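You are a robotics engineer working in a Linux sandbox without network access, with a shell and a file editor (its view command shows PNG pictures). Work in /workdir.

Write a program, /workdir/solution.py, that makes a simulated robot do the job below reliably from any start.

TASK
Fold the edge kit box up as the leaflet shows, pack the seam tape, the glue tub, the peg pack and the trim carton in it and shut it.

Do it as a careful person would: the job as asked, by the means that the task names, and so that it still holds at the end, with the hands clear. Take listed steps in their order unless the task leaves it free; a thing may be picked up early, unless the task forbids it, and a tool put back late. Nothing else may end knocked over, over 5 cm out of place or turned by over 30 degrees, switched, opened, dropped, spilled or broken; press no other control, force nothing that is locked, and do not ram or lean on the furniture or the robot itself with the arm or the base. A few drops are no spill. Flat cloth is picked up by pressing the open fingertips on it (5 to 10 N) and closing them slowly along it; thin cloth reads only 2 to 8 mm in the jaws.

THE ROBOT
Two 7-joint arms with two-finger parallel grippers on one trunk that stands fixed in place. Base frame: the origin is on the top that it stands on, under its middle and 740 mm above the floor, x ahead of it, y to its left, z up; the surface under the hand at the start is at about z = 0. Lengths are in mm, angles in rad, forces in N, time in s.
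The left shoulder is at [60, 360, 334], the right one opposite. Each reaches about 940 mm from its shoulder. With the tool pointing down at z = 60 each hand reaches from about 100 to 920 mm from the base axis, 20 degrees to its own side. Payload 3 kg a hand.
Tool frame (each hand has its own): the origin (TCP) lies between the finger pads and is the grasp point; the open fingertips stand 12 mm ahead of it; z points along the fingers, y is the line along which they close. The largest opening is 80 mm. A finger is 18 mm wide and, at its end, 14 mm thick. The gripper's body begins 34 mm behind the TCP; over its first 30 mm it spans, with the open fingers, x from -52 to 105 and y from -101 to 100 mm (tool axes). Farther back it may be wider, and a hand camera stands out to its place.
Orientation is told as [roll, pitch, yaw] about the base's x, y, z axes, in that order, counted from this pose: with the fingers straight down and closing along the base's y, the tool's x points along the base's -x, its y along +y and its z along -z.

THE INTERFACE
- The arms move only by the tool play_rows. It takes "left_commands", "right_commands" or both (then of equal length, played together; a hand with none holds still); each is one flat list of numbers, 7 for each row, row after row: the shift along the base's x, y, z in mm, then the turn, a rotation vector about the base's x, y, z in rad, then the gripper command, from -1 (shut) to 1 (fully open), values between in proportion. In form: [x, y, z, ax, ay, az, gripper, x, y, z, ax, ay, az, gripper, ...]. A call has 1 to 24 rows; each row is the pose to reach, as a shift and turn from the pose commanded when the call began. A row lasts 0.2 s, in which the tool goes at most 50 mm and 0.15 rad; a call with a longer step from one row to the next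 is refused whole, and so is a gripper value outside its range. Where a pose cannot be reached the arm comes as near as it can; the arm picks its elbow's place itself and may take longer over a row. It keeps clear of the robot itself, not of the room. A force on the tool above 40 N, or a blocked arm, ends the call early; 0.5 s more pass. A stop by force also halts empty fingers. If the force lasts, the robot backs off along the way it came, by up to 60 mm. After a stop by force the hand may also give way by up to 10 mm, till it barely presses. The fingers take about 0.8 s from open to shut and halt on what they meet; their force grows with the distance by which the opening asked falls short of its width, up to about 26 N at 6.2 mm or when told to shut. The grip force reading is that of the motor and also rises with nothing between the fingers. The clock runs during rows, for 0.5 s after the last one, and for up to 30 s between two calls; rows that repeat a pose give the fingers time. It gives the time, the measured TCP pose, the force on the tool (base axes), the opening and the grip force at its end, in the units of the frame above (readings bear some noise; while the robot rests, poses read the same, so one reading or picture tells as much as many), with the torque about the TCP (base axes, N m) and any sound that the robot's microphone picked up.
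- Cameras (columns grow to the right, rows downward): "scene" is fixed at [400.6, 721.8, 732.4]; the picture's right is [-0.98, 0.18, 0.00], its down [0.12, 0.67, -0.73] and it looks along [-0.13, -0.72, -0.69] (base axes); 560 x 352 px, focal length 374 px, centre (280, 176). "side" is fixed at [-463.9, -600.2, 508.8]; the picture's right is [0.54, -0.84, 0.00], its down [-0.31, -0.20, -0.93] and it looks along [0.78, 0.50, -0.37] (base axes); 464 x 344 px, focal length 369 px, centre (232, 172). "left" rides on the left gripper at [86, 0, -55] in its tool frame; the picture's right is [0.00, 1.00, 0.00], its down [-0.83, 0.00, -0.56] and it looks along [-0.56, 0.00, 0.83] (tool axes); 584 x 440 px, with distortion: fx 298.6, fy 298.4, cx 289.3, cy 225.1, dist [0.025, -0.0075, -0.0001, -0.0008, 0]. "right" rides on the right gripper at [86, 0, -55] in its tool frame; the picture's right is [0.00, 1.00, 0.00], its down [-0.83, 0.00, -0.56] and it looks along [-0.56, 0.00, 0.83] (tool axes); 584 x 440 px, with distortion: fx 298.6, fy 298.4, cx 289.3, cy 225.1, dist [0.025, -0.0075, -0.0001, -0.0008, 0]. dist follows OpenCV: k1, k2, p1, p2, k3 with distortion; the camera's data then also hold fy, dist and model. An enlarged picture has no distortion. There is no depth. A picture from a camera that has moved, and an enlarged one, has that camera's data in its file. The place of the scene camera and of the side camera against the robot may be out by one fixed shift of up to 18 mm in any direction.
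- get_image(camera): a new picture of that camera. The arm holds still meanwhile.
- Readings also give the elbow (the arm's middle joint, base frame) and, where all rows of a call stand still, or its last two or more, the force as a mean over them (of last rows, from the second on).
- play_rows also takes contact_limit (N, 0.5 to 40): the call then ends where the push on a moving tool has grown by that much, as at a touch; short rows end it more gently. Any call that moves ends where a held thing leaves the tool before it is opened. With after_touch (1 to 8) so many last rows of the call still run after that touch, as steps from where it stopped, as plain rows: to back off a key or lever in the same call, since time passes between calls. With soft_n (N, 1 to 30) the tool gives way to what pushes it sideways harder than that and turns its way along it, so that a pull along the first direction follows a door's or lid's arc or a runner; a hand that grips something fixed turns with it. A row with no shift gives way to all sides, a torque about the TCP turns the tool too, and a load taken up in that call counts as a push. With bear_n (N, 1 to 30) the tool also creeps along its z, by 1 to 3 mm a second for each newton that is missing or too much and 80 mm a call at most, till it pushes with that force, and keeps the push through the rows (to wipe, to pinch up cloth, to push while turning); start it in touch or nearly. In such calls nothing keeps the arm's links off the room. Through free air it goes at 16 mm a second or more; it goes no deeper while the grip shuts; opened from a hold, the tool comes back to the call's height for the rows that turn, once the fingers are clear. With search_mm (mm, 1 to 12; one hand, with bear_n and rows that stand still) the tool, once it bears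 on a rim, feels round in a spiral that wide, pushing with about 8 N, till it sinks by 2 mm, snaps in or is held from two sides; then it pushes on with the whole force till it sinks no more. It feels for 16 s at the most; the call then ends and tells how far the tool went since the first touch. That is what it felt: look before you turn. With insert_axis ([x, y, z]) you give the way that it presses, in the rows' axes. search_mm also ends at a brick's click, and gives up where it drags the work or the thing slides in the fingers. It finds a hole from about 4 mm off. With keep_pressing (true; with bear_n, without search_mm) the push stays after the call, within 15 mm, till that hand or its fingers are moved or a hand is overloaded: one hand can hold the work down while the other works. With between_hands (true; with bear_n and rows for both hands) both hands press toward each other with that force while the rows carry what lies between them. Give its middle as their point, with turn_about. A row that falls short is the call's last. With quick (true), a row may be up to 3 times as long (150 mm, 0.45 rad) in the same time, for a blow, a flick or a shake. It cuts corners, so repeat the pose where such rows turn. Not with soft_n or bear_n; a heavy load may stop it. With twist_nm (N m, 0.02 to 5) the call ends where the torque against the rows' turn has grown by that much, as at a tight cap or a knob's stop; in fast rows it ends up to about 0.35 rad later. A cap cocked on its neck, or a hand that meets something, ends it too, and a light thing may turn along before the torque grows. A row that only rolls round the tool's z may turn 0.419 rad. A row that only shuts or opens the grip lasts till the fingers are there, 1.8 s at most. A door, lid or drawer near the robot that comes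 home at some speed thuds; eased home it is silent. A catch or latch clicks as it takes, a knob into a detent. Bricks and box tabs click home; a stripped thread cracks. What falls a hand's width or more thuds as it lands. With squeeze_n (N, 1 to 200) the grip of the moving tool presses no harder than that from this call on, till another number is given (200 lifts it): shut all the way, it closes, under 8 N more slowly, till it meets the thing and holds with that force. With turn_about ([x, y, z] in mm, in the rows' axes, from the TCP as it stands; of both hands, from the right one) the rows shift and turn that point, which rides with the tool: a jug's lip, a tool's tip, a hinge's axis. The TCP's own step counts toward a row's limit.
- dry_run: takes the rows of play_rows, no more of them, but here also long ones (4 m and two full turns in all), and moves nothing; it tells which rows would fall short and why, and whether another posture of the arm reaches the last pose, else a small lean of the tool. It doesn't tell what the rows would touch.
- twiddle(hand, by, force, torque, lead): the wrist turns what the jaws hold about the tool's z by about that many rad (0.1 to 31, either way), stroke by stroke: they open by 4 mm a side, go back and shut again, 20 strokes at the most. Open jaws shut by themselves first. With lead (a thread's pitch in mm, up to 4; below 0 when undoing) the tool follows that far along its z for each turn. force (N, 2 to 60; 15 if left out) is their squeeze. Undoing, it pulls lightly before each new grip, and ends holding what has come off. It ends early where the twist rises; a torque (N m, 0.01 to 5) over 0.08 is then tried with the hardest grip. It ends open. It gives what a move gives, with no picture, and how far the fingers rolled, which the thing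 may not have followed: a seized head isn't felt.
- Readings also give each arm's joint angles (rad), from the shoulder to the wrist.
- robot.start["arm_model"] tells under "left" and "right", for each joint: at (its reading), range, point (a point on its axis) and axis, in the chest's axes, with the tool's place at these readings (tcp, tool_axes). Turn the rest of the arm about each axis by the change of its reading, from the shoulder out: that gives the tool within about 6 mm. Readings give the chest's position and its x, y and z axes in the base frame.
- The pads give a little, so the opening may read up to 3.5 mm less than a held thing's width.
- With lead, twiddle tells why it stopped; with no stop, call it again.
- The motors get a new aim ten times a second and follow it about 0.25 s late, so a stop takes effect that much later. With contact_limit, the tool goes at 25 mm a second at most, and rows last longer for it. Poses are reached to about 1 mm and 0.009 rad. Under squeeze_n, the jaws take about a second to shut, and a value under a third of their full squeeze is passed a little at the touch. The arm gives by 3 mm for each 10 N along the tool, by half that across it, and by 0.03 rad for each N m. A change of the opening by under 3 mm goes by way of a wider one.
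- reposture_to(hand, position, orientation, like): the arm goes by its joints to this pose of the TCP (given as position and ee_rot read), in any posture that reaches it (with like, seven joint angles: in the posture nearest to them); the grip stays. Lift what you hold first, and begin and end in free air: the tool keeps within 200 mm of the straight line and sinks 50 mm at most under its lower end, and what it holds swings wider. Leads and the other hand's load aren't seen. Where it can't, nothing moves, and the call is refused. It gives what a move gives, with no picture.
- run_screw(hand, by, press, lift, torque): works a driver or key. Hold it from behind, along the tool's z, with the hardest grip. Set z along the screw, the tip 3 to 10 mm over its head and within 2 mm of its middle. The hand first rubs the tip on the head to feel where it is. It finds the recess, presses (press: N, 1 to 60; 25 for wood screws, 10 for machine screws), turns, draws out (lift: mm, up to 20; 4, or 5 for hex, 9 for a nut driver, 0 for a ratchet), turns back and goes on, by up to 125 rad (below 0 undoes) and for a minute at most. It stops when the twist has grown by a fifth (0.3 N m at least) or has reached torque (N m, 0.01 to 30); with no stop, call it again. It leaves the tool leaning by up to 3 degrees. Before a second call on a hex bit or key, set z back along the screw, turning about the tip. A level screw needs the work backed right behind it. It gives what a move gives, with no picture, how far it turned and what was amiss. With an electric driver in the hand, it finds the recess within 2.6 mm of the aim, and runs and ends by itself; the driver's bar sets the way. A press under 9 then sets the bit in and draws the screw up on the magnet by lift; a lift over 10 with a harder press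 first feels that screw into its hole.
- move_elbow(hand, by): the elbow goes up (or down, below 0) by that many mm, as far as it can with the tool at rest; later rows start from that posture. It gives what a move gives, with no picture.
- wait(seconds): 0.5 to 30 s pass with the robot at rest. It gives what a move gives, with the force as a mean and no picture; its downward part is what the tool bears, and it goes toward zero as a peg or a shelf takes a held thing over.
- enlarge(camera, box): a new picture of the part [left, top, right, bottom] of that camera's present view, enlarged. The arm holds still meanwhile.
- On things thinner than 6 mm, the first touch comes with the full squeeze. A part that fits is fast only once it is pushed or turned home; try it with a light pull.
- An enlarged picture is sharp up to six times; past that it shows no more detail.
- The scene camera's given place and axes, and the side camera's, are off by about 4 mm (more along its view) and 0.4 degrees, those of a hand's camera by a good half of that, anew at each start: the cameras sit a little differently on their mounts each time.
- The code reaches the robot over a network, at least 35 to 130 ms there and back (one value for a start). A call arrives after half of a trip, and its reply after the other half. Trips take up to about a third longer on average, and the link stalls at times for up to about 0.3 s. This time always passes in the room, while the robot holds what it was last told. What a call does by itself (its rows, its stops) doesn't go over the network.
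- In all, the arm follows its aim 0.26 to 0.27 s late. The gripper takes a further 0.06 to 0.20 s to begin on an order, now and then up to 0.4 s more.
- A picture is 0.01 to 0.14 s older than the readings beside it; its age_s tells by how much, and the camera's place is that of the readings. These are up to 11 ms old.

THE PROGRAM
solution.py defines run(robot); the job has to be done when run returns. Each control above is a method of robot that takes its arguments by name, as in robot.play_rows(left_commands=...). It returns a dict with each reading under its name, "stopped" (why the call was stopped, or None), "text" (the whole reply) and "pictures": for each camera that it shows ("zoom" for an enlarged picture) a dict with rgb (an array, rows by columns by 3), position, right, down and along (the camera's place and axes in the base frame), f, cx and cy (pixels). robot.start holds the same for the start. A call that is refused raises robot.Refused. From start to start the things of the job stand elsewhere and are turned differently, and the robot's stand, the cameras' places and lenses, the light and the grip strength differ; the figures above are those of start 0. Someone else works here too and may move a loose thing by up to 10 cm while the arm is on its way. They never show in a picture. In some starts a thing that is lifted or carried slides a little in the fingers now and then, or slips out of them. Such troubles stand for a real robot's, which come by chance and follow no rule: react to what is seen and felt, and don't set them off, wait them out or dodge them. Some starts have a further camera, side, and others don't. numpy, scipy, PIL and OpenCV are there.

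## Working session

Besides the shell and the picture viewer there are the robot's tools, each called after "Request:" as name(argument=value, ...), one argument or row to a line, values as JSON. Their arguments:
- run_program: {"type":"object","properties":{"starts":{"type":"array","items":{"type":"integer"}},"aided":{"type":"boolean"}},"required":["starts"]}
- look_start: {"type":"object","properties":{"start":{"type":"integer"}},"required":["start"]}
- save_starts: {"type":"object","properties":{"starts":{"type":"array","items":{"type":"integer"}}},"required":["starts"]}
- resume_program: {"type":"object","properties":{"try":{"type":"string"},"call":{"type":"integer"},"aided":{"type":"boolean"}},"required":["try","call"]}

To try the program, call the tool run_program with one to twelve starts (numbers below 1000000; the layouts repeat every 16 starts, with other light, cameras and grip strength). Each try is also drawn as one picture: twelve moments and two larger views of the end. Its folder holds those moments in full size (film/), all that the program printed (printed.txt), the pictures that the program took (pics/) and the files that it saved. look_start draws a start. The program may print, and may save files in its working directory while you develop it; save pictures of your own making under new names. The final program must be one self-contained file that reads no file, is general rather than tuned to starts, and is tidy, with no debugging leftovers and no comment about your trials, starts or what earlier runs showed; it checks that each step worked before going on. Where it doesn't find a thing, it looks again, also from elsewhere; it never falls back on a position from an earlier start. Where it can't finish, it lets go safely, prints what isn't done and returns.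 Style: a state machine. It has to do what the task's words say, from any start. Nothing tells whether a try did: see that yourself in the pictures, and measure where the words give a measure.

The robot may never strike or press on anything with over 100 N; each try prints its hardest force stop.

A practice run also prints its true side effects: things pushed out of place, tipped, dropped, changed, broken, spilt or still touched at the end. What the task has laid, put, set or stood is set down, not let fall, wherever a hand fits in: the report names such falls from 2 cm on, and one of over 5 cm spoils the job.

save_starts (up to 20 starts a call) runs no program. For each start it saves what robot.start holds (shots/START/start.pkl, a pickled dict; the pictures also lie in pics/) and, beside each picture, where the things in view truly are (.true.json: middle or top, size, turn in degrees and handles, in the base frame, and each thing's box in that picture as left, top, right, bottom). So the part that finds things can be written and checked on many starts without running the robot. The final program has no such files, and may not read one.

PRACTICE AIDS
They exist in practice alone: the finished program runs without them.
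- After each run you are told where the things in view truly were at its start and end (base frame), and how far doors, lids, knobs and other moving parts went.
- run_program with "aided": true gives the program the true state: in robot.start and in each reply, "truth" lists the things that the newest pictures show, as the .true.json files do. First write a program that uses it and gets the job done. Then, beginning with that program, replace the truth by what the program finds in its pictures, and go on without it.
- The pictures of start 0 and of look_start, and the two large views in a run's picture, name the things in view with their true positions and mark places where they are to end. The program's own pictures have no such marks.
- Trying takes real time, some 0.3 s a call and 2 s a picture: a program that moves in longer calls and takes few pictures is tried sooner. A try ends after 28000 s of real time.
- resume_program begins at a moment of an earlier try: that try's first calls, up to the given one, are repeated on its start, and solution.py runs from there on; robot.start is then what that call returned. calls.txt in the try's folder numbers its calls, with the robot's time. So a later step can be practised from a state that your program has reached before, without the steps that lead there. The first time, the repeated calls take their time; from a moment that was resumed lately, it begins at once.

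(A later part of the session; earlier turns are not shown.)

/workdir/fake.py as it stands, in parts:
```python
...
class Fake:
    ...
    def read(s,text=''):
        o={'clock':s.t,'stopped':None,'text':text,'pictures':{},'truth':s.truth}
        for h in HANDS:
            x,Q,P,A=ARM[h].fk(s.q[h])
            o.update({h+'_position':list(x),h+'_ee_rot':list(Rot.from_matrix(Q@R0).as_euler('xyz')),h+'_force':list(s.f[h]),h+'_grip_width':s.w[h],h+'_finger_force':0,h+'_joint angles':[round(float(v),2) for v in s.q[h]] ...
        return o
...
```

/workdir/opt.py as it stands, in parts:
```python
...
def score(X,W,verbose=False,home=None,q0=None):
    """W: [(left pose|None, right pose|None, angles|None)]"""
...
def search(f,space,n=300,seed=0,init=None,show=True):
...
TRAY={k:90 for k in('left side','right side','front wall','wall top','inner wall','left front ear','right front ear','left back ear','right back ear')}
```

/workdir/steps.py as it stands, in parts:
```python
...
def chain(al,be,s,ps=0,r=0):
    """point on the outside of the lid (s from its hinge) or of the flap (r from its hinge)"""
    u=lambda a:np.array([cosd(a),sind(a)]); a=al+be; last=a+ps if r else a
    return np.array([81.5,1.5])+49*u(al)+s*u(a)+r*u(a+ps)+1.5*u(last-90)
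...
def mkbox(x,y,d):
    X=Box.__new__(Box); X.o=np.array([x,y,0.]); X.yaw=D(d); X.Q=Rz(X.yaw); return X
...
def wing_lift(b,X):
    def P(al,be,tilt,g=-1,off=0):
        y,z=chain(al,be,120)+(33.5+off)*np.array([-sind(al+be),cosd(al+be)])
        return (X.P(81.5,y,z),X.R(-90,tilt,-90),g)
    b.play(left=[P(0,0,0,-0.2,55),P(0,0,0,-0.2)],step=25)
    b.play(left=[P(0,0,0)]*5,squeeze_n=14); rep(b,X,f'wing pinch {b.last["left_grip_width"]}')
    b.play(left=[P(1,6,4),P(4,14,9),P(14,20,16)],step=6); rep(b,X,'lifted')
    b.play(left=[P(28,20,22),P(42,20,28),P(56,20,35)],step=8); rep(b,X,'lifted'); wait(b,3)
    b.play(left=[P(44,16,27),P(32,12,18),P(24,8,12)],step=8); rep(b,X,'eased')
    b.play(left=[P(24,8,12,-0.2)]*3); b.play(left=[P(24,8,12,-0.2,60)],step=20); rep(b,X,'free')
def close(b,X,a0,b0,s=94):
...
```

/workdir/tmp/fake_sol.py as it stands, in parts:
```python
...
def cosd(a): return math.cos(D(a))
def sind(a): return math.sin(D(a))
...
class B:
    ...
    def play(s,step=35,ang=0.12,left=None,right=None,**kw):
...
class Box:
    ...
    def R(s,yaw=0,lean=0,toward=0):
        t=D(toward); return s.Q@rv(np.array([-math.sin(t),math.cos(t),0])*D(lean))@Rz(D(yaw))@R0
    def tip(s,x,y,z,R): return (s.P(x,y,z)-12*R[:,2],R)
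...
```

```bash
cd /workdir && cat e.py && cat fk.sh mk.sh L.sh L2.sh && cat opt.py
```

```text
Q0={'left':[0.65,-0.66,0.0,2.88,0.0,0.92,-1.03],'right':[0.65,-0.66,0.0,2.88,0.0,0.92,-0.82]}
@safe
def run(b):
    X=now(b,mkbox(285,-195,-6),'left'); assume(b,left_side=90,right_side=90,front_wall=90,wall_top=90,inner_wall=90,left_front_ear=90,right_front_ear=90,left_back_ear=90,right_back_ear=90)
    flap(b,X); assume(b,lid_flap=92)
    home(b,X,0,160); X=now(b,X,'left'); wing(b,X,-1); assume(b,left_lid_wing=90)
    home(b,X,-90,90); X=now(b,X,'right'); G=mkbox(330,-100,33); carry(b,X,G); X=G
    home(b,X,-180,45); X=now(b,X,'left'); wing(b,X,1); assume(b,right_lid_wing=90)
    home(b,X,-90,90); look(b,'right'); X=now(b,X,'left')
    RH=lambda X:X.R(90,20,-90)
    pinch_side(b,X,'right',-1,-45,RH); wing_lift(b,X); assume(b,back_wall=20,lid=5)
    G=mkbox(320,-66,-12); b.play(left=[(G.P(0,230,270),G.R(-90))],right=[G.tip(-86.5,-45,24.5,RH(G))],step=12,ang=0.04); X=G
    b.still('right',3,g=-0.2); b.play(right=[(b.p['right']+[0,0,70],b.R['right'])],step=20)
    home(b,X,-90,90); X=now(b,X,'left'); rep(b,X,'carried')
    a0,b0=KNOWN['back wall'],KNOWN['lid']
    if fake(b): KNOWN.clear()
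    pinch_side(b,X,'right',1,-45,lambda X:X.R(90,27,-90))
    close(b,X,a0,b0)
#!/bin/sh
# run an experiment on the kinematic stand-in
cat base.py steps.py $1 > tmp/fake_sol.py
cat >> tmp/fake_sol.py <<'EOT'
import sys; sys.path.insert(0,'/workdir')
import fake as fake_
run(fake_.Fake(int(sys.argv[1]) if len(sys.argv)>1 else 1,globals().get('Q0')))
EOT
cd tmp; shift; python3 fake_sol.py $@; cat log.txt
#!/bin/bash
cat base.py steps.py "$1" > solution.py; python -c "import ast;ast.parse(open('solution.py').read())"
#!/bin/bash
cat $(ls -d /workdir/runs/* | tail -1)/log.txt | sed -e 's/ !l.body-[a-z ]* -\?[0-9]*//g' | cut -c1-230
#!/bin/bash
./L.sh | sed -e 's/RS=.. //; s/LS=.. //; s/RFE=.. //; s/LFE=.. //; s/FW=.. //; s/WT=.. //; s/IW=.. //; s/!r.cam-right front ear 2//'
"""Random search over hand poses of a stage, on the kinematic model."""
import sys,os; sys.path.insert(0,'/workdir'); os.chdir('/workdir/tmp'); os.environ['OMP_NUM_THREADS']='1'
exec(open('/workdir/base.py').read()); exec(open('/workdir/steps.py').read())
import armsim
from kin import ARM
from scipy.spatial.distance import cdist
def rvec(M):
    v=np.array([M[2,1]-M[1,2],M[0,2]-M[2,0],M[1,0]-M[0,1]])/2; s=np.linalg.norm(v); c=(np.trace(M)-1)/2
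    return v*(math.atan2(s,c)/s) if s>1e-9 else v
def track(h,q,p,R):
    A_=ARM[h]; lo=A_.rng[:,0]; hi=A_.rng[:,1]
    for k in range(12):
        x,Q,P,A=A_.fk(q); e=np.r_[(p-x)/1000,0.3*rvec(R@Q.T)]
        if np.linalg.norm(e)<1.5e-3: break
        d=x-P; J=np.vstack([(A[:,[1,2,0]]*d[:,[2,0,1]]-A[:,[2,0,1]]*d[:,[1,2,0]]).T/1000,0.3*A.T]); w=np.ones(7)
        for _ in range(3):
            dq=w*(J.T@np.linalg.solve((J*w)@J.T+1e-4*np.eye(6),e)); bad=((q+dq<lo)|(q+dq>hi))&(w>0)
            if not bad.any(): break
            w[bad]=0
        q=np.clip(q+dq*min(1,0.15/np.abs(dq).max()),lo,hi)
    return q,np.linalg.norm(e)*1000
def natural(h,p,R):
    sg=1 if h=='right' else -1; a=sg*math.atan2(p[1]+360*sg,p[0]-60)
    q7=a-sg*math.atan2(-R[1,0],-R[0,0]); q7=(q7+3.9)%(2*math.pi)-3.9
    return track(h,np.array([a,-0.4,0,2.7,0,0.85,q7]),p,R)[0]
T5=np.linspace(0,1,5)[:,None]
def spheres(h,q):
    C=armsim.capsules(h,q); return np.vstack([a+(b-a)*T5 for a,b,r in C.values()]),np.repeat([r for a,b,r in C.values()],5)
NAMES=np.repeat(['up','elbow','fore','bulge','l6','l67','l7','hand','cam'],5)
HOME={'left':np.array([310,170,260.]),'right':np.array([310,-170,260.])}
HPS=HP[::3]
def room(P):
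    x,y,z=P.T; foot=np.where(y<-110,470,np.minimum(452,448-0.176*(y-100)))
    d=[(foot+z*0.577-x)*0.866,np.maximum(y+315,z-42),np.maximum.reduce([295-y,z-47,235-x]),np.hypot(x-60,np.abs(y)-360)-82,np.hypot(x,y+15)-47]
    return min(v.min() for v in d)
def score(X,W,verbose=False,home=None,q0=None):
    """W: [(left pose|None, right pose|None, angles|None)]"""
    first={h:next(w[i] for w in W if w[i] is not None) for i,h in enumerate(HANDS)}; cur={};q={};S={}
    for h in HANDS:
        R=first[h][1]; yaw=math.atan2(-R[1,0],-R[0,0]); cur[h]=((home or HOME)[h],Rz(yaw)@R0); q[h]=natural(h,*cur[h])
        if q0: q[h]=np.array(q0[h],float); cur[h]=ARM[h].fk(q[h])[:2]
        S[h]=spheres(h,q[h])
    o=dict(gap=999,lim=9,err=0,hh=99,pan=99,room=99,mast=99,table=99); who={}
    def low(k,v,n=''):
        if v<o[k]: o[k]=v; who[k]=n
    for k,w in enumerate(W):
        mv={h:w[i] for i,h in enumerate(HANDS) if w[i] is not None}; A={h:rvec(mv[h][1]@cur[h][1].T) for h in mv}
        n=int(max(max(np.linalg.norm(mv[h][0]-cur[h][0])/35,np.linalg.norm(A[h])/0.15) for h in mv))+1
        for j in range(1,n+1):
            for h in mv:
                q[h],e=track(h,q[h],cur[h][0]+(mv[h][0]-cur[h][0])*j/n,rv(A[h]*j/n)@cur[h][1]); o['err']=max(o['err'],e)
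                low('lim',np.minimum(q[h]-ARM[h].rng[:,0],ARM[h].rng[:,1]-q[h]).min(),(k,h))
            if j%2==0 or j==n:
                for h in mv:
                    S[h]=spheres(h,q[h]); low('mast',(np.hypot(S[h][0][:,0],S[h][0][:,1]+15)-S[h][1]-25).min(),(k,h))
                d=cdist(S['left'][0],S['right'][0])-S['left'][1][:,None]-S['right'][1]; d[35:,35:]=999; i=np.unravel_index(d.argmin(),d.shape); low('gap',d[i],(k,NAMES[i[0]],NAMES[i[1]]))
        for h in mv: cur[h]=mv[h][:2]
        if w[2] is not None:
            T=frames(w[2]); P=np.vstack([OUT[pn]@T[pn][0].T+T[pn][1] for pn in PAN])@X.Q.T+X.o; low('room',room(P),(k,'box'))
            for h,g in(HANDS,HANDS[::-1]):
                H=HPS@cur[h][1].T+cur[h][0]; d,nm=hand_sdf(H,*cur[g]); low('hh',d,(k,g,nm)); low('room',room(H),(k,h)); low('table',H[:,2].min(),(k,h))
                d,nm=hand_sdf(P,*cur[h]); low('pan',d-1.5,(k,h,nm))
        if verbose: print('  ',k,np.round(q['left'],1),np.round(q['right'],1))
    c=min(o["gap"],45)-600*max(0,0.08-o["lim"])-10*max(0,o['err']-1.6)-4*max(0,15-o['hh'])-6*max(0,5-o['pan'])-4*max(0,8-o['room'])-max(0,10-o['mast'])-4*max(0,14-o['table'])+0.02*o['gap']
    return c,{k:(round(float(v),2 if k=='lim' else 0),who.get(k,'')) for k,v in o.items()}
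def search(f,space,n=300,seed=0,init=None,show=True):
    rng=np.random.default_rng(seed); pick=lambda v:v[rng.integers(len(v))] if isinstance(v,list) else float(rng.uniform(*v)); pool=[]
    for i in range(n):
        if i==0 and init: p=dict(init)
        elif i<n//3 and not(init and i%2): p={k:pick(v) for k,v in space.items()}
        else:
            p=dict(pool[min(len(pool)-1,int(rng.exponential(1+6*(1-i/n))))][1]); s=0.25*(1.15-i/n)
            for k,v in space.items():
                if isinstance(v,list):
                    if rng.random()<0.12: p[k]=pick(v)
                elif rng.random()<0.6: p[k]=float(np.clip(p[k]+rng.normal()*s*(v[1]-v[0])*0.6,*v))
        c,o=f(**p); pool.append((c,p,o)); pool.sort(key=lambda t:-t[0]); del pool[30:]
    if show: print(round(pool[0][0]),{k:round(v) if isinstance(v,float) else v for k,v in pool[0][1].items()},'\n    ',' '.join(f'{k}={v[0]:g}{v[1] if k in("gap","pan","hh","room") and v[0]<25 else ""}' for k,v in pool[0][2].items()).replace("np.str_",""),flush=True)
    return pool[0]
def order(h,a,b): return (a,b) if h=='left' else (b,a)
def crease_path(X,h,C,L,top,lean,hx,hy,RH,A,name):
    W=[order(h,C.pose(0,[L+10,0,70]),X.tip(hx,hy,90,RH))+(None,),order(h,C.pose(1,[L+4,C.m*C.half,1]),X.tip(hx,hy,3,RH))+(A,)]
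    for t in(45,90,top): W.append(order(h,fold_pose(C,L,t,0,lean_max=lean),None)+({**A,name:t},))
    W.append(order(h,fold_pose(C,L,60,0,lean_max=lean),None)+(None,)); return W
TRAY={k:90 for k in('left side','right side','front wall','wall top','inner wall','left front ear','right front ear','left back ear','right back ear')}
```

```bash
cd /workdir && cat kin.py fake.py | head -120; cat tmp/o7.py; ./fk.sh e.py | cut -c1-220
```

```text
import numpy as np, pickle, math
from scipy.spatial.transform import Rotation as Rot
def rod(k,a):
    K=np.array([[0,-k[2],k[1]],[k[2],0,-k[0]],[-k[1],k[0],0]])
    return np.eye(3)+math.sin(a)*K+(1-math.cos(a))*K@K
class Arm:
    def __init__(s,start,h):
        m=start['arm_model'][h]; c=np.array([0,0,334.])
        s.at=np.array(m['at']); s.rng=np.array(m['range']); s.pt=np.array(m['point'])+c
        s.ax=np.array(m['axis']); s.ax/=np.linalg.norm(s.ax,axis=1)[:,None]
        s.tcp=np.array(m['tcp'])+c; s.Rt=np.array(m['tool_axes']).T
    def fk(s,q):
        R=np.eye(3); t=np.zeros(3); P=[];A=[];Ts=[]
        for i in range(7):
            P.append(R@s.pt[i]+t); A.append(R@s.ax[i])
            Q=rod(s.ax[i],q[i]-s.at[i]); t=t+R@(s.pt[i]-Q@s.pt[i]); R=R@Q; Ts.append((R,t))
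        return R@s.tcp+t,R@s.Rt,np.array(P),np.array(A)
    def ik(s,p,R,q,margin=0.03,it=60,qref=None):
        q=q.copy(); lo=s.rng[:,0]+margin; hi=s.rng[:,1]-margin; mid=(lo+hi)/2
        for k in range(it):
            x,Q,P,A=s.fk(q)
            e=np.r_[(p-x)/300,Rot.from_matrix(R@Q.T).as_rotvec()]
            n=np.linalg.norm(e)
            if n<1e-3 and k>5: break
            if n>0.4: e*=0.4/n
            J=np.vstack([np.cross(A,x-P).T/300,A.T])
            w=np.ones(7)
            for _ in range(3):
                Jw=J*w; Ji=(Jw.T@np.linalg.inv(Jw@Jw.T+1e-4*np.eye(6)))*w[:,None]
                u=(q-mid)/(hi-mid); g=-0.05*u**5 if qref is None else 0.2*(qref-q)
                dq=Ji@e+(np.eye(7)-Ji@J)@(g*w)
                bad=((q+dq<lo)|(q+dq>hi))&(w>0)
                if not bad.any(): break
                w[bad]=0
            q=np.clip(q+dq,lo,hi)
        x,Q,P,A=s.fk(q)
        return q,np.linalg.norm(p-x)+300*np.linalg.norm(Rot.from_matrix(R@Q.T).as_rotvec())
S=pickle.load(open('/workdir/shots/0/start.pkl','rb'))
ARM={h:Arm(S,h) for h in('left','right')}
"""Kinematic stand-in for the robot: postures, reach and arm-arm gaps."""
import numpy as np, math, pickle
from scipy.spatial.transform import Rotation as Rot
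from kin import ARM
import armsim
R0=np.diag([-1.,1.,-1.]); HANDS=('left','right')
class Fake:
    class Refused(Exception): pass
    def __init__(s,n=1,q=None):
        S=pickle.load(open(f'/workdir/shots/{n}/start.pkl','rb'))
        s.q={h:np.array(q[h] if q else S[h+'_joint angles'],float) for h in HANDS}
        s.p={};s.R={};s.w={h:80. for h in HANDS}; s.t=0; s.worst=(999,); s.err=0; s.f={h:np.zeros(3) for h in HANDS}; s.truth=[]; s.body=(999,)
        for h in HANDS: s.p[h],s.R[h]=ARM[h].fk(s.q[h])[:2]
        s.start=dict(S); s.start.update(s.read()); s.fake=True
    def read(s,text=''):
        o={'clock':s.t,'stopped':None,'text':text,'pictures':{},'truth':s.truth}
        for h in HANDS:
            x,Q,P,A=ARM[h].fk(s.q[h])
            o.update({h+'_position':list(x),h+'_ee_rot':list(Rot.from_matrix(Q@R0).as_euler('xyz')),h+'_force':list(s.f[h]),h+'_grip_width':s.w[h],h+'_finger_force':0,h+'_joint angles':[round(float(v),2) for v in s.q[h]],h+'_elbow':list(P[3]),h+'_ft_torque':[0,0,0]})
        return o
    def note(s):
        s.worst=min(s.worst,armsim.gap(s.q['left'],s.q['right']))
        for h in HANDS:
            for n,(a,b,r) in armsim.capsules(h,s.q[h]).items():
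                d=armsim.segd(a,b,np.array([0,-15.,0]),np.array([0,-15.,700]))-r-25
                s.body=min(s.body,(d,h,n))
    def take(s):
        t=f'gap {s.worst[0]:.0f} '+'/'.join(s.worst[1:])+(f' ERR {s.err:.0f}' if s.err>1 else '')+(f' mast {s.body[0]:.0f} {s.body[1]}.{s.body[2]}' if s.body[0]<30 else '')
        s.worst=(999,); s.err=0; s.body=(999,); return t
    def play_rows(s,left_commands=None,right_commands=None,**kw):
        C={h:np.array(c).reshape(-1,7) for h,c in zip(HANDS,(left_commands,right_commands)) if c is not None}
        n=len(next(iter(C.values()))); assert n<=24
        for h,c in C.items():
            d=np.diff(np.vstack([np.zeros(3),c[:,:3]]),axis=0); assert np.linalg.norm(d,axis=1).max()<=50.01
        if 'contact_limit' in kw: n=max(1,n//2)
        for i in range(n):
            for h,c in C.items():
                p=s.p[h]+c[i,:3]; R=Rot.from_rotvec(c[i,3:6]).as_matrix()@s.R[h]
                s.q[h],e=armsim.track(h,s.q[h],p,R); s.err=max(s.err,e); s.w[h]=40*(c[i,6]+1)
            if i%2 or i==n-1: s.note()
        for h,c in C.items():
            s.p[h]=s.p[h]+c[n-1,:3]; s.R[h]=Rot.from_rotvec(c[n-1,3:6]).as_matrix()@s.R[h]
            s.f[h]=-np.array(kw['insert_axis'],float)*kw['bear_n'] if 'insert_axis' in kw else np.zeros(3)
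        s.t+=0.2*n+0.6; o=s.read()
        if 'contact_limit' in kw: o['stopped']='contact'
        return o
    def wait(s,seconds): s.t+=seconds; return s.read()
    def get_image(s,camera): return s.read()
    def reposture_to(s,hand,position,orientation,like):
        s.p[hand]=np.array(position); s.R[hand]=Rot.from_euler('xyz',orientation).as_matrix()@R0
        s.q[hand],e=armsim.track(hand,np.array(like,float),s.p[hand],s.R[hand]); s.t+=4; s.note(); return s.read()
exec(open('/workdir/opt.py').read())
A={**TRAY}
def f(cam,m,hx,hy,yaw,lean,to,ln,x,cx,cy,cd):
    X=mkbox(cx,cy,cd)
    C=Crease(X,x,283.4,90,cam,80,m=m); return score(X,crease_path(X,'left',C,40,160,ln,hx,hy,X.R(yaw,lean,to),A,'lid flap'))
for seed in(1,2):
    search(f,dict(cam=[False],m=[1,-1],hx=(-40,40),hy=(160,215),yaw=(60,120),lean=(0,30),to=(-180,0),ln=(5,22),x=(-5,5),cx=(285,285.1) if sys.argv[1]=='a' else (250,330),cy=(-195,-194.9) if sys.argv[1]=='a' else(-215,-100),cd=(-6,-5.9) if sys.argv[1]=='a' else(-20,30)),n=400,seed=seed)
t8 hold                   gap 117 l7/l7  L [0.66, 0.02, 0.03, 2.91, -0.0, 0.21, -0.98] R [0.83, 0.45, 0.12, 2.75, 0.13, -0.3, -0.72]
t30 over                   gap 87 l7/l7  L [-0.03, 0.54, 0.67, 2.81, -0.01, -0.27, -1.13] R [0.83, 0.45, 0.12, 2.75, 0.13, -0.3, -0.72]
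t32 let go                 gap 87 l7/l7  L [0.54, 0.25, 0.22, 2.83, 0.09, 0.03, -1.01] R [0.83, 0.45, 0.12, 2.75, 0.13, -0.3, -0.72]
   posture left [0.65, -0.66, 0.0, 2.88, 0.0, 0.92, 0.55] 4.0 [ 0. -0. -0.]
   posture right [0.65, -0.66, 0.0, 2.88, -0.0, 0.92, -2.04] 4.0 [ 0.  0. -0.]
t47 home                   gap 87 l7/l7  L [0.65, -0.66, 0.0, 2.88, 0.0, 0.92, 0.55] R [0.65, -0.66, 0.0, 2.88, -0.0, 0.92, -2.04]
t55 hold                   gap 41 l67/bulge  L [0.85, 0.03, 0.38, 2.9, -0.05, 0.21, 1.18] R [0.81, 0.42, -0.05, 2.56, -0.72, 0.11, -1.2]
t77 over                   gap 44 l67/l7  L [1.72, 0.44, -0.71, 2.71, -0.96, -0.1, 1.94] R [0.81, 0.42, -0.05, 2.56, -0.72, 0.11, -1.2]
t80 let go                 gap 44 l67/l7  L [1.0, 0.24, 0.05, 2.81, -0.47, 0.08, 1.42] R [0.81, 0.42, -0.05, 2.56, -0.72, 0.11, -1.2]
   posture left [0.65, -0.66, 0.0, 2.88, 0.0, 0.92, -1.03] 4.0 [ 0. -0. -0.]
   posture right [0.65, -0.66, 0.0, 2.88, -0.0, 0.92, -0.82] 4.0 [ 0.  0. -0.]
t94 home                   gap 26 l67/bulge  L [0.65, -0.66, 0.0, 2.88, 0.0, 0.92, -1.03] R [0.65, -0.66, 0.0, 2.88, -0.0, 0.92, -0.82]
t100 pinch 0.0              gap 238 bulge/bulge  L [0.65, -0.66, 0.0, 2.88, 0.0, 0.92, -1.03] R [1.08, 0.28, -0.63, 2.77, 1.67, 0.42, -2.61]
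t105 carried                gap 137 hand/bulge  L [0.65, -0.66, 0.0, 2.88, 0.0, 0.92, -1.03] R [1.18, 0.47, -0.54, 2.4, 1.14, 0.61, -2.51]
   posture left [0.65, -0.66, -0.0, 2.88, 0.0, 0.92, -1.92] 4.0 [ 0. -0. -0.]
   posture right [0.65, -0.66, 0.0, 2.88, -0.0, 0.92, -0.71] 4.0 [ 0.  0. -0.]
t119 home                   gap 137 hand/bulge  L [0.65, -0.66, -0.0, 2.88, 0.0, 0.92, -1.92] R [0.65, -0.66, 0.0, 2.88, -0.0, 0.92, -0.71]
t127 hold                   gap 79 bulge/l7 mast 15 right.bulge  L [0.65, 0.02, -0.01, 2.92, 0.0, 0.2, -1.93] R [0.94, 0.42, 0.31, 2.74, 0.4, -0.18, -0.55]
t150 over                   gap 43 bulge/l67 mast 15 right.bulge  L [-0.09, 0.37, 0.8, 2.85, 0.48, 0.15, -2.35] R [0.94, 0.42, 0.31, 2.74, 0.4, -0.18, -0.55]
t152 let go                 gap 46 bulge/l67 mast 15 right.bulge  L [0.54, 0.19, 0.2, 2.91, 0.11, 0.05, -1.94] R [0.94, 0.42, 0.31, 2.74, 0.4, -0.18, -0.55]
   posture left [0.65, -0.66, 0.0, 2.88, 0.0, 0.92, -0.34] 4.0 [ 0. -0. -0.]
   posture right [0.65, -0.66, 0.0, 2.88, -0.0, 0.92, -1.5] 4.0 [ 0.  0. -0.]
t167 home                   gap 56 bulge/l67 mast 15 right.bulge  L [0.65, -0.66, 0.0, 2.88, 0.0, 0.92, -0.34] R [0.65, -0.66, 0.0, 2.88, -0.0, 0.92, -1.5]
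t173 pinch 0.0              gap 201 hand/bulge  L [0.65, -0.66, 0.0, 2.88, 0.0, 0.92, -0.34] R [0.73, 0.17, -0.04, 2.87, 1.4, 0.36, -2.84]
t179 wing pinch 0.0         gap 142 bulge/l6  L [-1.68, -0.25, 2.79, 2.88, 1.27, 0.09, -1.15] R [0.73, 0.17, -0.04, 2.87, 1.4, 0.36, -2.84]
t193 eased                  gap -32 bulge/bulge  L [-1.1, 0.23, 1.84, 2.8, -0.44, 0.66, 0.16] R [0.73, 0.17, -0.04, 2.87, 1.4, 0.36, -2.84]
t198 free                   gap 112 l67/bulge  L [-1.18, 0.35, 1.97, 2.69, -0.47, 0.87, 0.2] R [0.73, 0.17, -0.04, 2.87, 1.4, 0.36, -2.84]
   posture left [0.65, -0.66, 0.0, 2.88, 0.0, 0.92, -1.13] 4.0 [ 0. -0. -0.]
   posture right [0.65, -0.66, 0.0, 2.88, -0.0, 0.92, -0.71] 4.0 [ 0.  0. -0.]
t217 home                   gap 115 l67/bulge  L [0.65, -0.66, 0.0, 2.88, 0.0, 0.92, -1.13] R [0.65, -0.66, 0.0, 2.88, -0.0, 0.92, -0.71]
t217 carried                gap 999   L [0.65, -0.66, 0.0, 2.88, 0.0, 0.92, -1.13] R [0.65, -0.66, 0.0, 2.88, -0.0, 0.92, -0.71]
t223 pinch 0.0              gap 194 hand/bulge  L [0.65, -0.66, 0.0, 2.88, 0.0, 0.92, -1.13] R [1.3, 0.4, -0.64, 2.59, 1.93, 0.54, -2.49]
t231 raise 66               gap 168 bulge/fore  L [1.02, -0.25, -0.38, 2.85, 0.57, 0.43, -1.65] R [1.3, 0.4, -0.64, 2.59, 1.93, 0.54, -2.49]
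t235 raise 115              gap 56 bulge/fore  L [1.24, 0.02, -0.26, 2.63, 1.02, 0.35, -1.74] R [1.3, 0.4, -0.64, 2.59, 1.93, 0.54, -2.49]
t236 swing 38               gap 46 bulge/fore  L [1.24, 0.11, -0.23, 2.57, 1.32, 0.37, -2.0] R [1.3, 0.4, -0.64, 2.59, 1.93, 0.54, -2.49]
t240 holder off             gap 46 bulge/fore  L [1.24, 0.11, -0.23, 2.57, 1.32, 0.37, -2.0] R [1.34, 0.06, -0.7, 2.9, 2.2, 0.61, -2.86]
t243 standing               gap 112 bulge/l6  L [1.24, 0.11, -0.23, 2.57, 1.32, 0.37, -2.0] R [1.34, 0.09, -0.7, 2.89, 2.21, 0.64, -2.87]
t245 swing 50               gap 93 bulge/l6  L [1.25, 0.18, -0.21, 2.52, 1.39, 0.36, -2.04] R [1.34, 0.09, -0.7, 2.89, 2.21, 0.64, -2.87]
t246 swing 60               gap 77 bulge/l6  L [1.25, 0.23, -0.19, 2.48, 1.45, 0.36, -2.09] R [1.34, 0.09, -0.7, 2.89, 2.21, 0.64, -2.87]
t248 swing 68               gap 66 bulge/l6  L [1.25, 0.28, -0.18, 2.46, 1.5, 0.36, -2.13] R [1.34, 0.09, -0.7, 2.89, 2.21, 0.64, -2.87]
t249 swing 72               gap 61 bulge/l6  L [1.25, 0.3, -0.18, 2.44, 1.53, 0.36, -2.15] R [1.34, 0.09, -0.7, 2.89, 2.21, 0.64, -2.87]
t250 swing 76               gap 57 bulge/l6  L [1.25, 0.32, -0.17, 2.43, 1.56, 0.36, -2.17] R [1.34, 0.09, -0.7, 2.89, 2.21, 0.64, -2.87]
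t251 swing 80               gap 53 bulge/l6  L [1.24, 0.34, -0.17, 2.42, 1.58, 0.36, -2.2] R [1.34, 0.09, -0.7, 2.89, 2.21, 0.64, -2.87]
t252 swing 83               gap 51 bulge/l6  L [1.24, 0.35, -0.17, 2.41, 1.6, 0.36, -2.21] R [1.34, 0.09, -0.7, 2.89, 2.21, 0.64, -2.87]
t254 right off              gap 52 bulge/l6  L [1.24, 0.35, -0.17, 2.41, 1.6, 0.36, -2.21] R [1.25, -0.23, -0.77, 3.01, 1.98, 0.42, -2.83]
t256 down                   gap 92 bulge/l6  L [1.24, 0.39, -0.16, 2.39, 1.64, 0.36, -2.25] R [1.25, -0.23, -0.77, 3.01, 1.98, 0.42, -2.83]
t258 pressed                gap 92 bulge/l6  L [1.24, 0.39, -0.16, 2.39, 1.64, 0.36, -2.25] R [1.25, -0.23, -0.77, 3.01, 1.98, 0.42, -2.83]
t264 easing                 gap 92 bulge/l6  L [1.24, 0.38, -0.16, 2.39, 1.63, 0.36, -2.24] R [1.25, -0.23, -0.77, 3.01, 1.98, 0.42, -2.83]
t266 easing                 gap 92 bulge/l6  L [1.24, 0.37, -0.16, 2.4, 1.62, 0.36, -2.23] R [1.25, -0.23, -0.77, 3.01, 1.98, 0.42, -2.83]
t268 easing                 gap 92 bulge/l6  L [1.24, 0.36, -0.17, 2.4, 1.6, 0.36, -2.21] R [1.25, -0.23, -0.77, 3.01, 1.98, 0.42, -2.83]
t271 easing                 gap 93 bulge/l6  L [1.25, 0.33, -0.17, 2.42, 1.56, 0.36, -2.17] R [1.25, -0.23, -0.77, 3.01, 1.98, 0.42, -2.83]
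t274 off                    gap 107 bulge/l6  L [1.22, -0.13, -0.26, 2.64, 0.88, 0.42, -1.6] R [1.25, -0.23, -0.77, 3.01, 1.98, 0.42, -2.83]
t294 later                  gap 999   L [1.22, -0.13, -0.26, 2.64, 0.88, 0.42, -1.6] R [1.25, -0.23, -0.77, 3.01, 1.98, 0.42, -2.83]
t314 later                  gap 999   L [1.22, -0.13, -0.26, 2.64, 0.88, 0.42, -1.6] R [1.25, -0.23, -0.77, 3.01, 1.98, 0.42, -2.83]
```

```bash
cd /workdir && cat > tmp/o8.py <<'EOF'
exec(open('/workdir/opt.py').read())
A={**TRAY,'lid flap':92,'left lid wing':90,'right lid wing':90}
def f(cx,cy,cd,lean,t0,t1,sx,ws):
    X=mkbox(cx,cy,cd)
    def P(al,be,tilt,off=0):
        y,z=chain(al,be,120)+(33.5+off)*np.array([-sind(al+be),cosd(al+be)])
        return (X.P(81.5*ws,y,z),X.R(-90,tilt,-90))
    H=X.tip(86.5*sx,-45,24,X.R(90,lean,-90))
    W=[(None,X.tip(86.5*sx,-45,80,X.R(90,lean,-90)),None),(P(0,0,t0,55),H,None),(P(0,0,t0),None,A)]
    for al,be,u in((14,20,.45),(42,20,.8),(56,20,1),(24,8,.35)): W.append((P(al,be,t0+(t1-t0)*u),None,{**A,'back wall':al,'lid':be}))
    return score(X,W)
sx=int(sys.argv[1])
for seed in(1,2):
    search(f,dict(cx=(290,345),cy=(-190,-50),cd=(-12,35),lean=(10,30),t0=(0,10),t1=(32,40),sx=[sx],ws=[1,-1]),n=250,seed=seed)
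EOF
(python3 tmp/o8.py 1 & python3 tmp/o8.py -1; wait)
```

```text
7 {'cx': 308, 'cy': -189, 'cd': -1, 'lean': 10, 't0': 0, 't1': 38, 'sx': 1, 'ws': -1} 
     gap=7(4, ('l7'), ('fore')) lim=0.08 err=1 hh=85 pan=7(5, 'left', 'body') room=11(2, 'right') mast=51 table=60
-7 {'cx': 308, 'cy': -105, 'cd': 33, 'lean': 25, 't0': 9, 't1': 32, 'sx': -1, 'ws': 1} 
     gap=36 lim=0.01 err=1 hh=99 pan=5(5, 'left', 'body') room=16(2, 'right') mast=99 table=30
9 {'cx': 305, 'cy': -180, 'cd': 1, 'lean': 12, 't0': 4, 't1': 38, 'sx': 1, 'ws': -1} 
     gap=8(5, ('l6'), ('fore')) lim=0.08 err=1 hh=89 pan=7(5, 'left', 'body') room=11(2, 'right') mast=52 table=57
-4 {'cx': 303, 'cy': -78, 'cd': 8, 'lean': 14, 't0': 3, 't1': 39, 'sx': -1, 'ws': 1} 
     gap=44 lim=0 err=1 hh=93 pan=7(5, 'left', 'body') room=18(2, 'left') mast=8 table=53
```

```bash
cd /workdir && python3 - <<'EOF'
s=open('steps.py').read()
s=s.replace("b.play(left=[P(0,0,0,-0.2,55),P(0,0,0,-0.2)],step=25)","b.play(left=[P(0,0,9,-0.2,55),P(0,0,9,-0.2)],step=25)")
s=s.replace("b.play(left=[P(0,0,0)]*5,squeeze_n=14)","b.play(left=[P(0,0,9)]*5,squeeze_n=14)")
s=s.replace("[P(1,6,4),P(4,14,9),P(14,20,16)]","[P(1,6,11),P(4,14,14),P(14,20,19)]")
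s=s.replace("P(24,8,12)","P(24,8,14)").replace("P(24,8,12,","P(24,8,14,")
open('steps.py','w').write(s)
EOF
./fk.sh e.py | sed -n 17,28p | cut -c1-220
```

```text
t119 home                   gap 137 hand/bulge  L [0.65, -0.66, -0.0, 2.88, 0.0, 0.92, -1.92] R [0.65, -0.66, 0.0, 2.88, -0.0, 0.92, -0.71]
t127 hold                   gap 79 bulge/l7 mast 15 right.bulge  L [0.65, 0.02, -0.01, 2.92, 0.0, 0.2, -1.93] R [0.94, 0.42, 0.31, 2.74, 0.4, -0.18, -0.55]
t150 over                   gap 43 bulge/l67 mast 15 right.bulge  L [-0.09, 0.37, 0.8, 2.85, 0.48, 0.15, -2.35] R [0.94, 0.42, 0.31, 2.74, 0.4, -0.18, -0.55]
t152 let go                 gap 46 bulge/l67 mast 15 right.bulge  L [0.54, 0.19, 0.2, 2.91, 0.11, 0.05, -1.94] R [0.94, 0.42, 0.31, 2.74, 0.4, -0.18, -0.55]
   posture left [0.65, -0.66, 0.0, 2.88, 0.0, 0.92, -0.34] 4.0 [ 0. -0. -0.]
   posture right [0.65, -0.66, 0.0, 2.88, -0.0, 0.92, -1.5] 4.0 [ 0.  0. -0.]
t167 home                   gap 56 bulge/l67 mast 15 right.bulge  L [0.65, -0.66, 0.0, 2.88, 0.0, 0.92, -0.34] R [0.65, -0.66, 0.0, 2.88, -0.0, 0.92, -1.5]
t173 pinch 0.0              gap 201 hand/bulge  L [0.65, -0.66, 0.0, 2.88, 0.0, 0.92, -0.34] R [0.73, 0.17, -0.04, 2.87, 1.4, 0.36, -2.84]
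t179 wing pinch 0.0         gap 168 l7/bulge  L [0.67, 0.17, 0.07, 2.93, -0.25, 0.2, 0.0] R [0.73, 0.17, -0.04, 2.87, 1.4, 0.36, -2.84]
t193 eased                  gap 6 bulge/bulge  L [0.66, -0.06, 0.17, 2.8, -0.05, 0.65, -0.12] R [0.73, 0.17, -0.04, 2.87, 1.4, 0.36, -2.84]
t198 free                   gap 106 l67/bulge  L [0.68, -0.13, 0.18, 2.68, -0.02, 0.83, -0.14] R [0.73, 0.17, -0.04, 2.87, 1.4, 0.36, -2.84]
   posture left [0.65, -0.66, 0.0, 2.88, 0.0, 0.92, -1.13] 4.0 [ 0. -0. -0.]
```

```bash
cd /workdir && sed -i 's/P(42,20,28),P(56,20,35)/P(42,20,26),P(54,20,30)/; s/P(44,16,27)/P(44,16,25)/' steps.py && sed -i 's/RH=lambda X:X.R(90,20,-90)/RH=lambda X:X.R(90,23,-90)/' e.py && ./fk.sh e.py | sed -n 23,27p | cut -c1-220; ./mk.sh e.py
```

```text
t167 home                   gap 56 bulge/l67 mast 15 right.bulge  L [0.65, -0.66, 0.0, 2.88, 0.0, 0.92, -0.34] R [0.65, -0.66, 0.0, 2.88, -0.0, 0.92, -1.5]
t173 pinch 0.0              gap 212 hand/bulge  L [0.65, -0.66, 0.0, 2.88, 0.0, 0.92, -0.34] R [0.85, 0.17, -0.19, 2.86, 1.41, 0.44, -2.88]
t179 wing pinch 0.0         gap 179 l7/bulge  L [0.67, 0.17, 0.07, 2.93, -0.25, 0.2, 0.0] R [0.85, 0.17, -0.19, 2.86, 1.41, 0.44, -2.88]
t193 eased                  gap 36 bulge/bulge  L [0.66, -0.06, 0.17, 2.8, -0.05, 0.65, -0.12] R [0.85, 0.17, -0.19, 2.86, 1.41, 0.44, -2.88]
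t197 free                   gap 113 l7/bulge  L [0.68, -0.13, 0.17, 2.68, -0.02, 0.83, -0.14] R [0.85, 0.17, -0.19, 2.86, 1.41, 0.44, -2.88]
```

Request:
resume_program(
  try="runs/049_start1",
  call=154,
  aided=true,
)

```text
start 1: the program ran to its end; ended at 659 s after 128 calls; force stops 6, the hardest at 50 N; side effects: edge box flap is still touched; picture: runs/056_start1/film.png
truly, at the start (base frame, mm): edge kit box middle [246.0, -175.0, 2.0], turned 19.0 degrees; seam tape middle [248.0, -511.0, 10.0], turned 173.0 degrees; edge kit box inside top [245.0, -173.0, 3.0], turned 19.0 degrees; glue tub middle [141.0, -576.0, 12.0], turned -8.0 degrees; peg pack middle [412.0, -487.0, 11.0], turned 135.0 degrees; trim carton middle [255.0, -629.0, 10.0], turned 100.0 degrees; box leaflet middle [570.0, -217.0, 133.0], turned -91.0 degrees; edge kit box right back ear middle [316.0, -39.0, 2.0], turned to 0.0 degrees (shut 90.0, open 0.0); edge kit box inner wall middle [299.0, -328.0, 2.0], turned to 0.0 degrees (shut 90.0, open 0.0); edge kit box right side middle [351.0, -138.0, 2.0], turned to 0.0 degrees (shut 90.0, open 0.0); edge kit box wall top middle [290.0, -302.0, 2.0], turned to -0.0 degrees (shut 90.0, open 0.0); edge kit box right front ear middle [386.0, -240.0, 2.0], turned to -0.0 degrees (shut 90.0, open 0.0); edge kit box right lid wing middle [272.0, 57.0, 2.0], turned to 0.0 degrees (shut 90.0, open 0.0); edge kit box front wall middle [280.0, -275.0, 2.0], turned to -0.0 degrees (shut 90.0, open 0.0); edge kit box left front ear middle [176.0, -313.0, 2.0], turned to -0.0 degrees (shut 90.0, open 0.0); edge kit box back wall middle [211.0, -75.0, 2.0], turned to -0.0 degrees (shut 90.0, open 0.0)
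truly, at the end (base frame, mm): edge kit box middle [315.0, -89.0, 2.0], turned -12.0 degrees; seam tape middle [248.0, -511.0, 10.0], turned 173.0 degrees; edge kit box inside top [315.0, -87.0, 3.0], turned -12.0 degrees; glue tub middle [141.0, -576.0, 12.0], turned -8.0 degrees; peg pack middle [412.0, -487.0, 11.0], turned 135.0 degrees; trim carton middle [255.0, -629.0, 10.0], turned 100.0 degrees; edge kit box lid flap middle [325.0, -41.0, 200.0], turned to 28.5 degrees (shut 90.0, open 0.0); edge kit box wall top middle [298.0, -165.0, 51.0], turned to 89.7 degrees (shut 90.0, open 0.0); edge kit box front wall middle [298.0, -169.0, 26.0], turned to 89.4 degrees (shut 90.0, open 0.0); edge kit box inner wall middle [299.0, -162.0, 26.0], turned to 89.5 degrees (shut 90.0, open 0.0); edge kit box right front ear middle [355.0, -177.0, 26.0], turned to 89.6 degrees (shut 90.0, open 0.0); edge kit box left front ear middle [242.0, -153.0, 26.0], turned to 89.6 degrees (shut 90.0, open 0.0); edge kit box lid middle [333.0, -3.0, 114.0], turned to 54.5 degrees (shut 90.0, open 0.0); edge kit box left lid wing middle [249.0, -5.0, 111.0], turned to 90.1 degrees (shut 90.0, open 0.0); edge kit box right lid wing middle [409.0, -39.0, 111.0], turned to 89.4 degrees (shut 90.0, open 0.0); edge kit box right side middle [400.0, -107.0, 26.0], turned to 89.6 degrees (shut 90.0, open 0.0)
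truly, parts that move: edge kit box right back ear turns from 90 (shut) to 0 (open) degrees: 0 at the start, -9.7 to 159.3 on the way, 92.2 at the end; edge kit box inner wall turns from 90 (shut) to 0 (open) degrees: 0 at the start, 0 to 108 on the way, 89.5 at the end; edge kit box right side turns from 90 (shut) to 0 (open) degrees: 0 at the start, 0 to 139.2 on the way, 89.6 at the end; edge kit box wall top turns from 90 (shut) to 0 (open) degrees: -0 at the start, -0 to 96.5 on the way, 89.7 at the end; edge kit box right front ear turns from 90 (shut) to 0 (open) degrees: -0 at the start, -9.7 to 139 on the way, 89.6 at the end; edge kit box right lid wing turns from 90 (shut) to 0 (open) degrees: 0 at the start, 0 to 154.7 on the way, 89.4 at the end; edge kit box front wall turns from 90 (shut) to 0 (open) degrees: -0 at the start, -0 to 90 on the way, 89.4 at the end; edge kit box left front ear turns from 90 (shut) to 0 (open) degrees: -0 at the start, -6.2 to 148.9 on the way, 89.6 at the end
```

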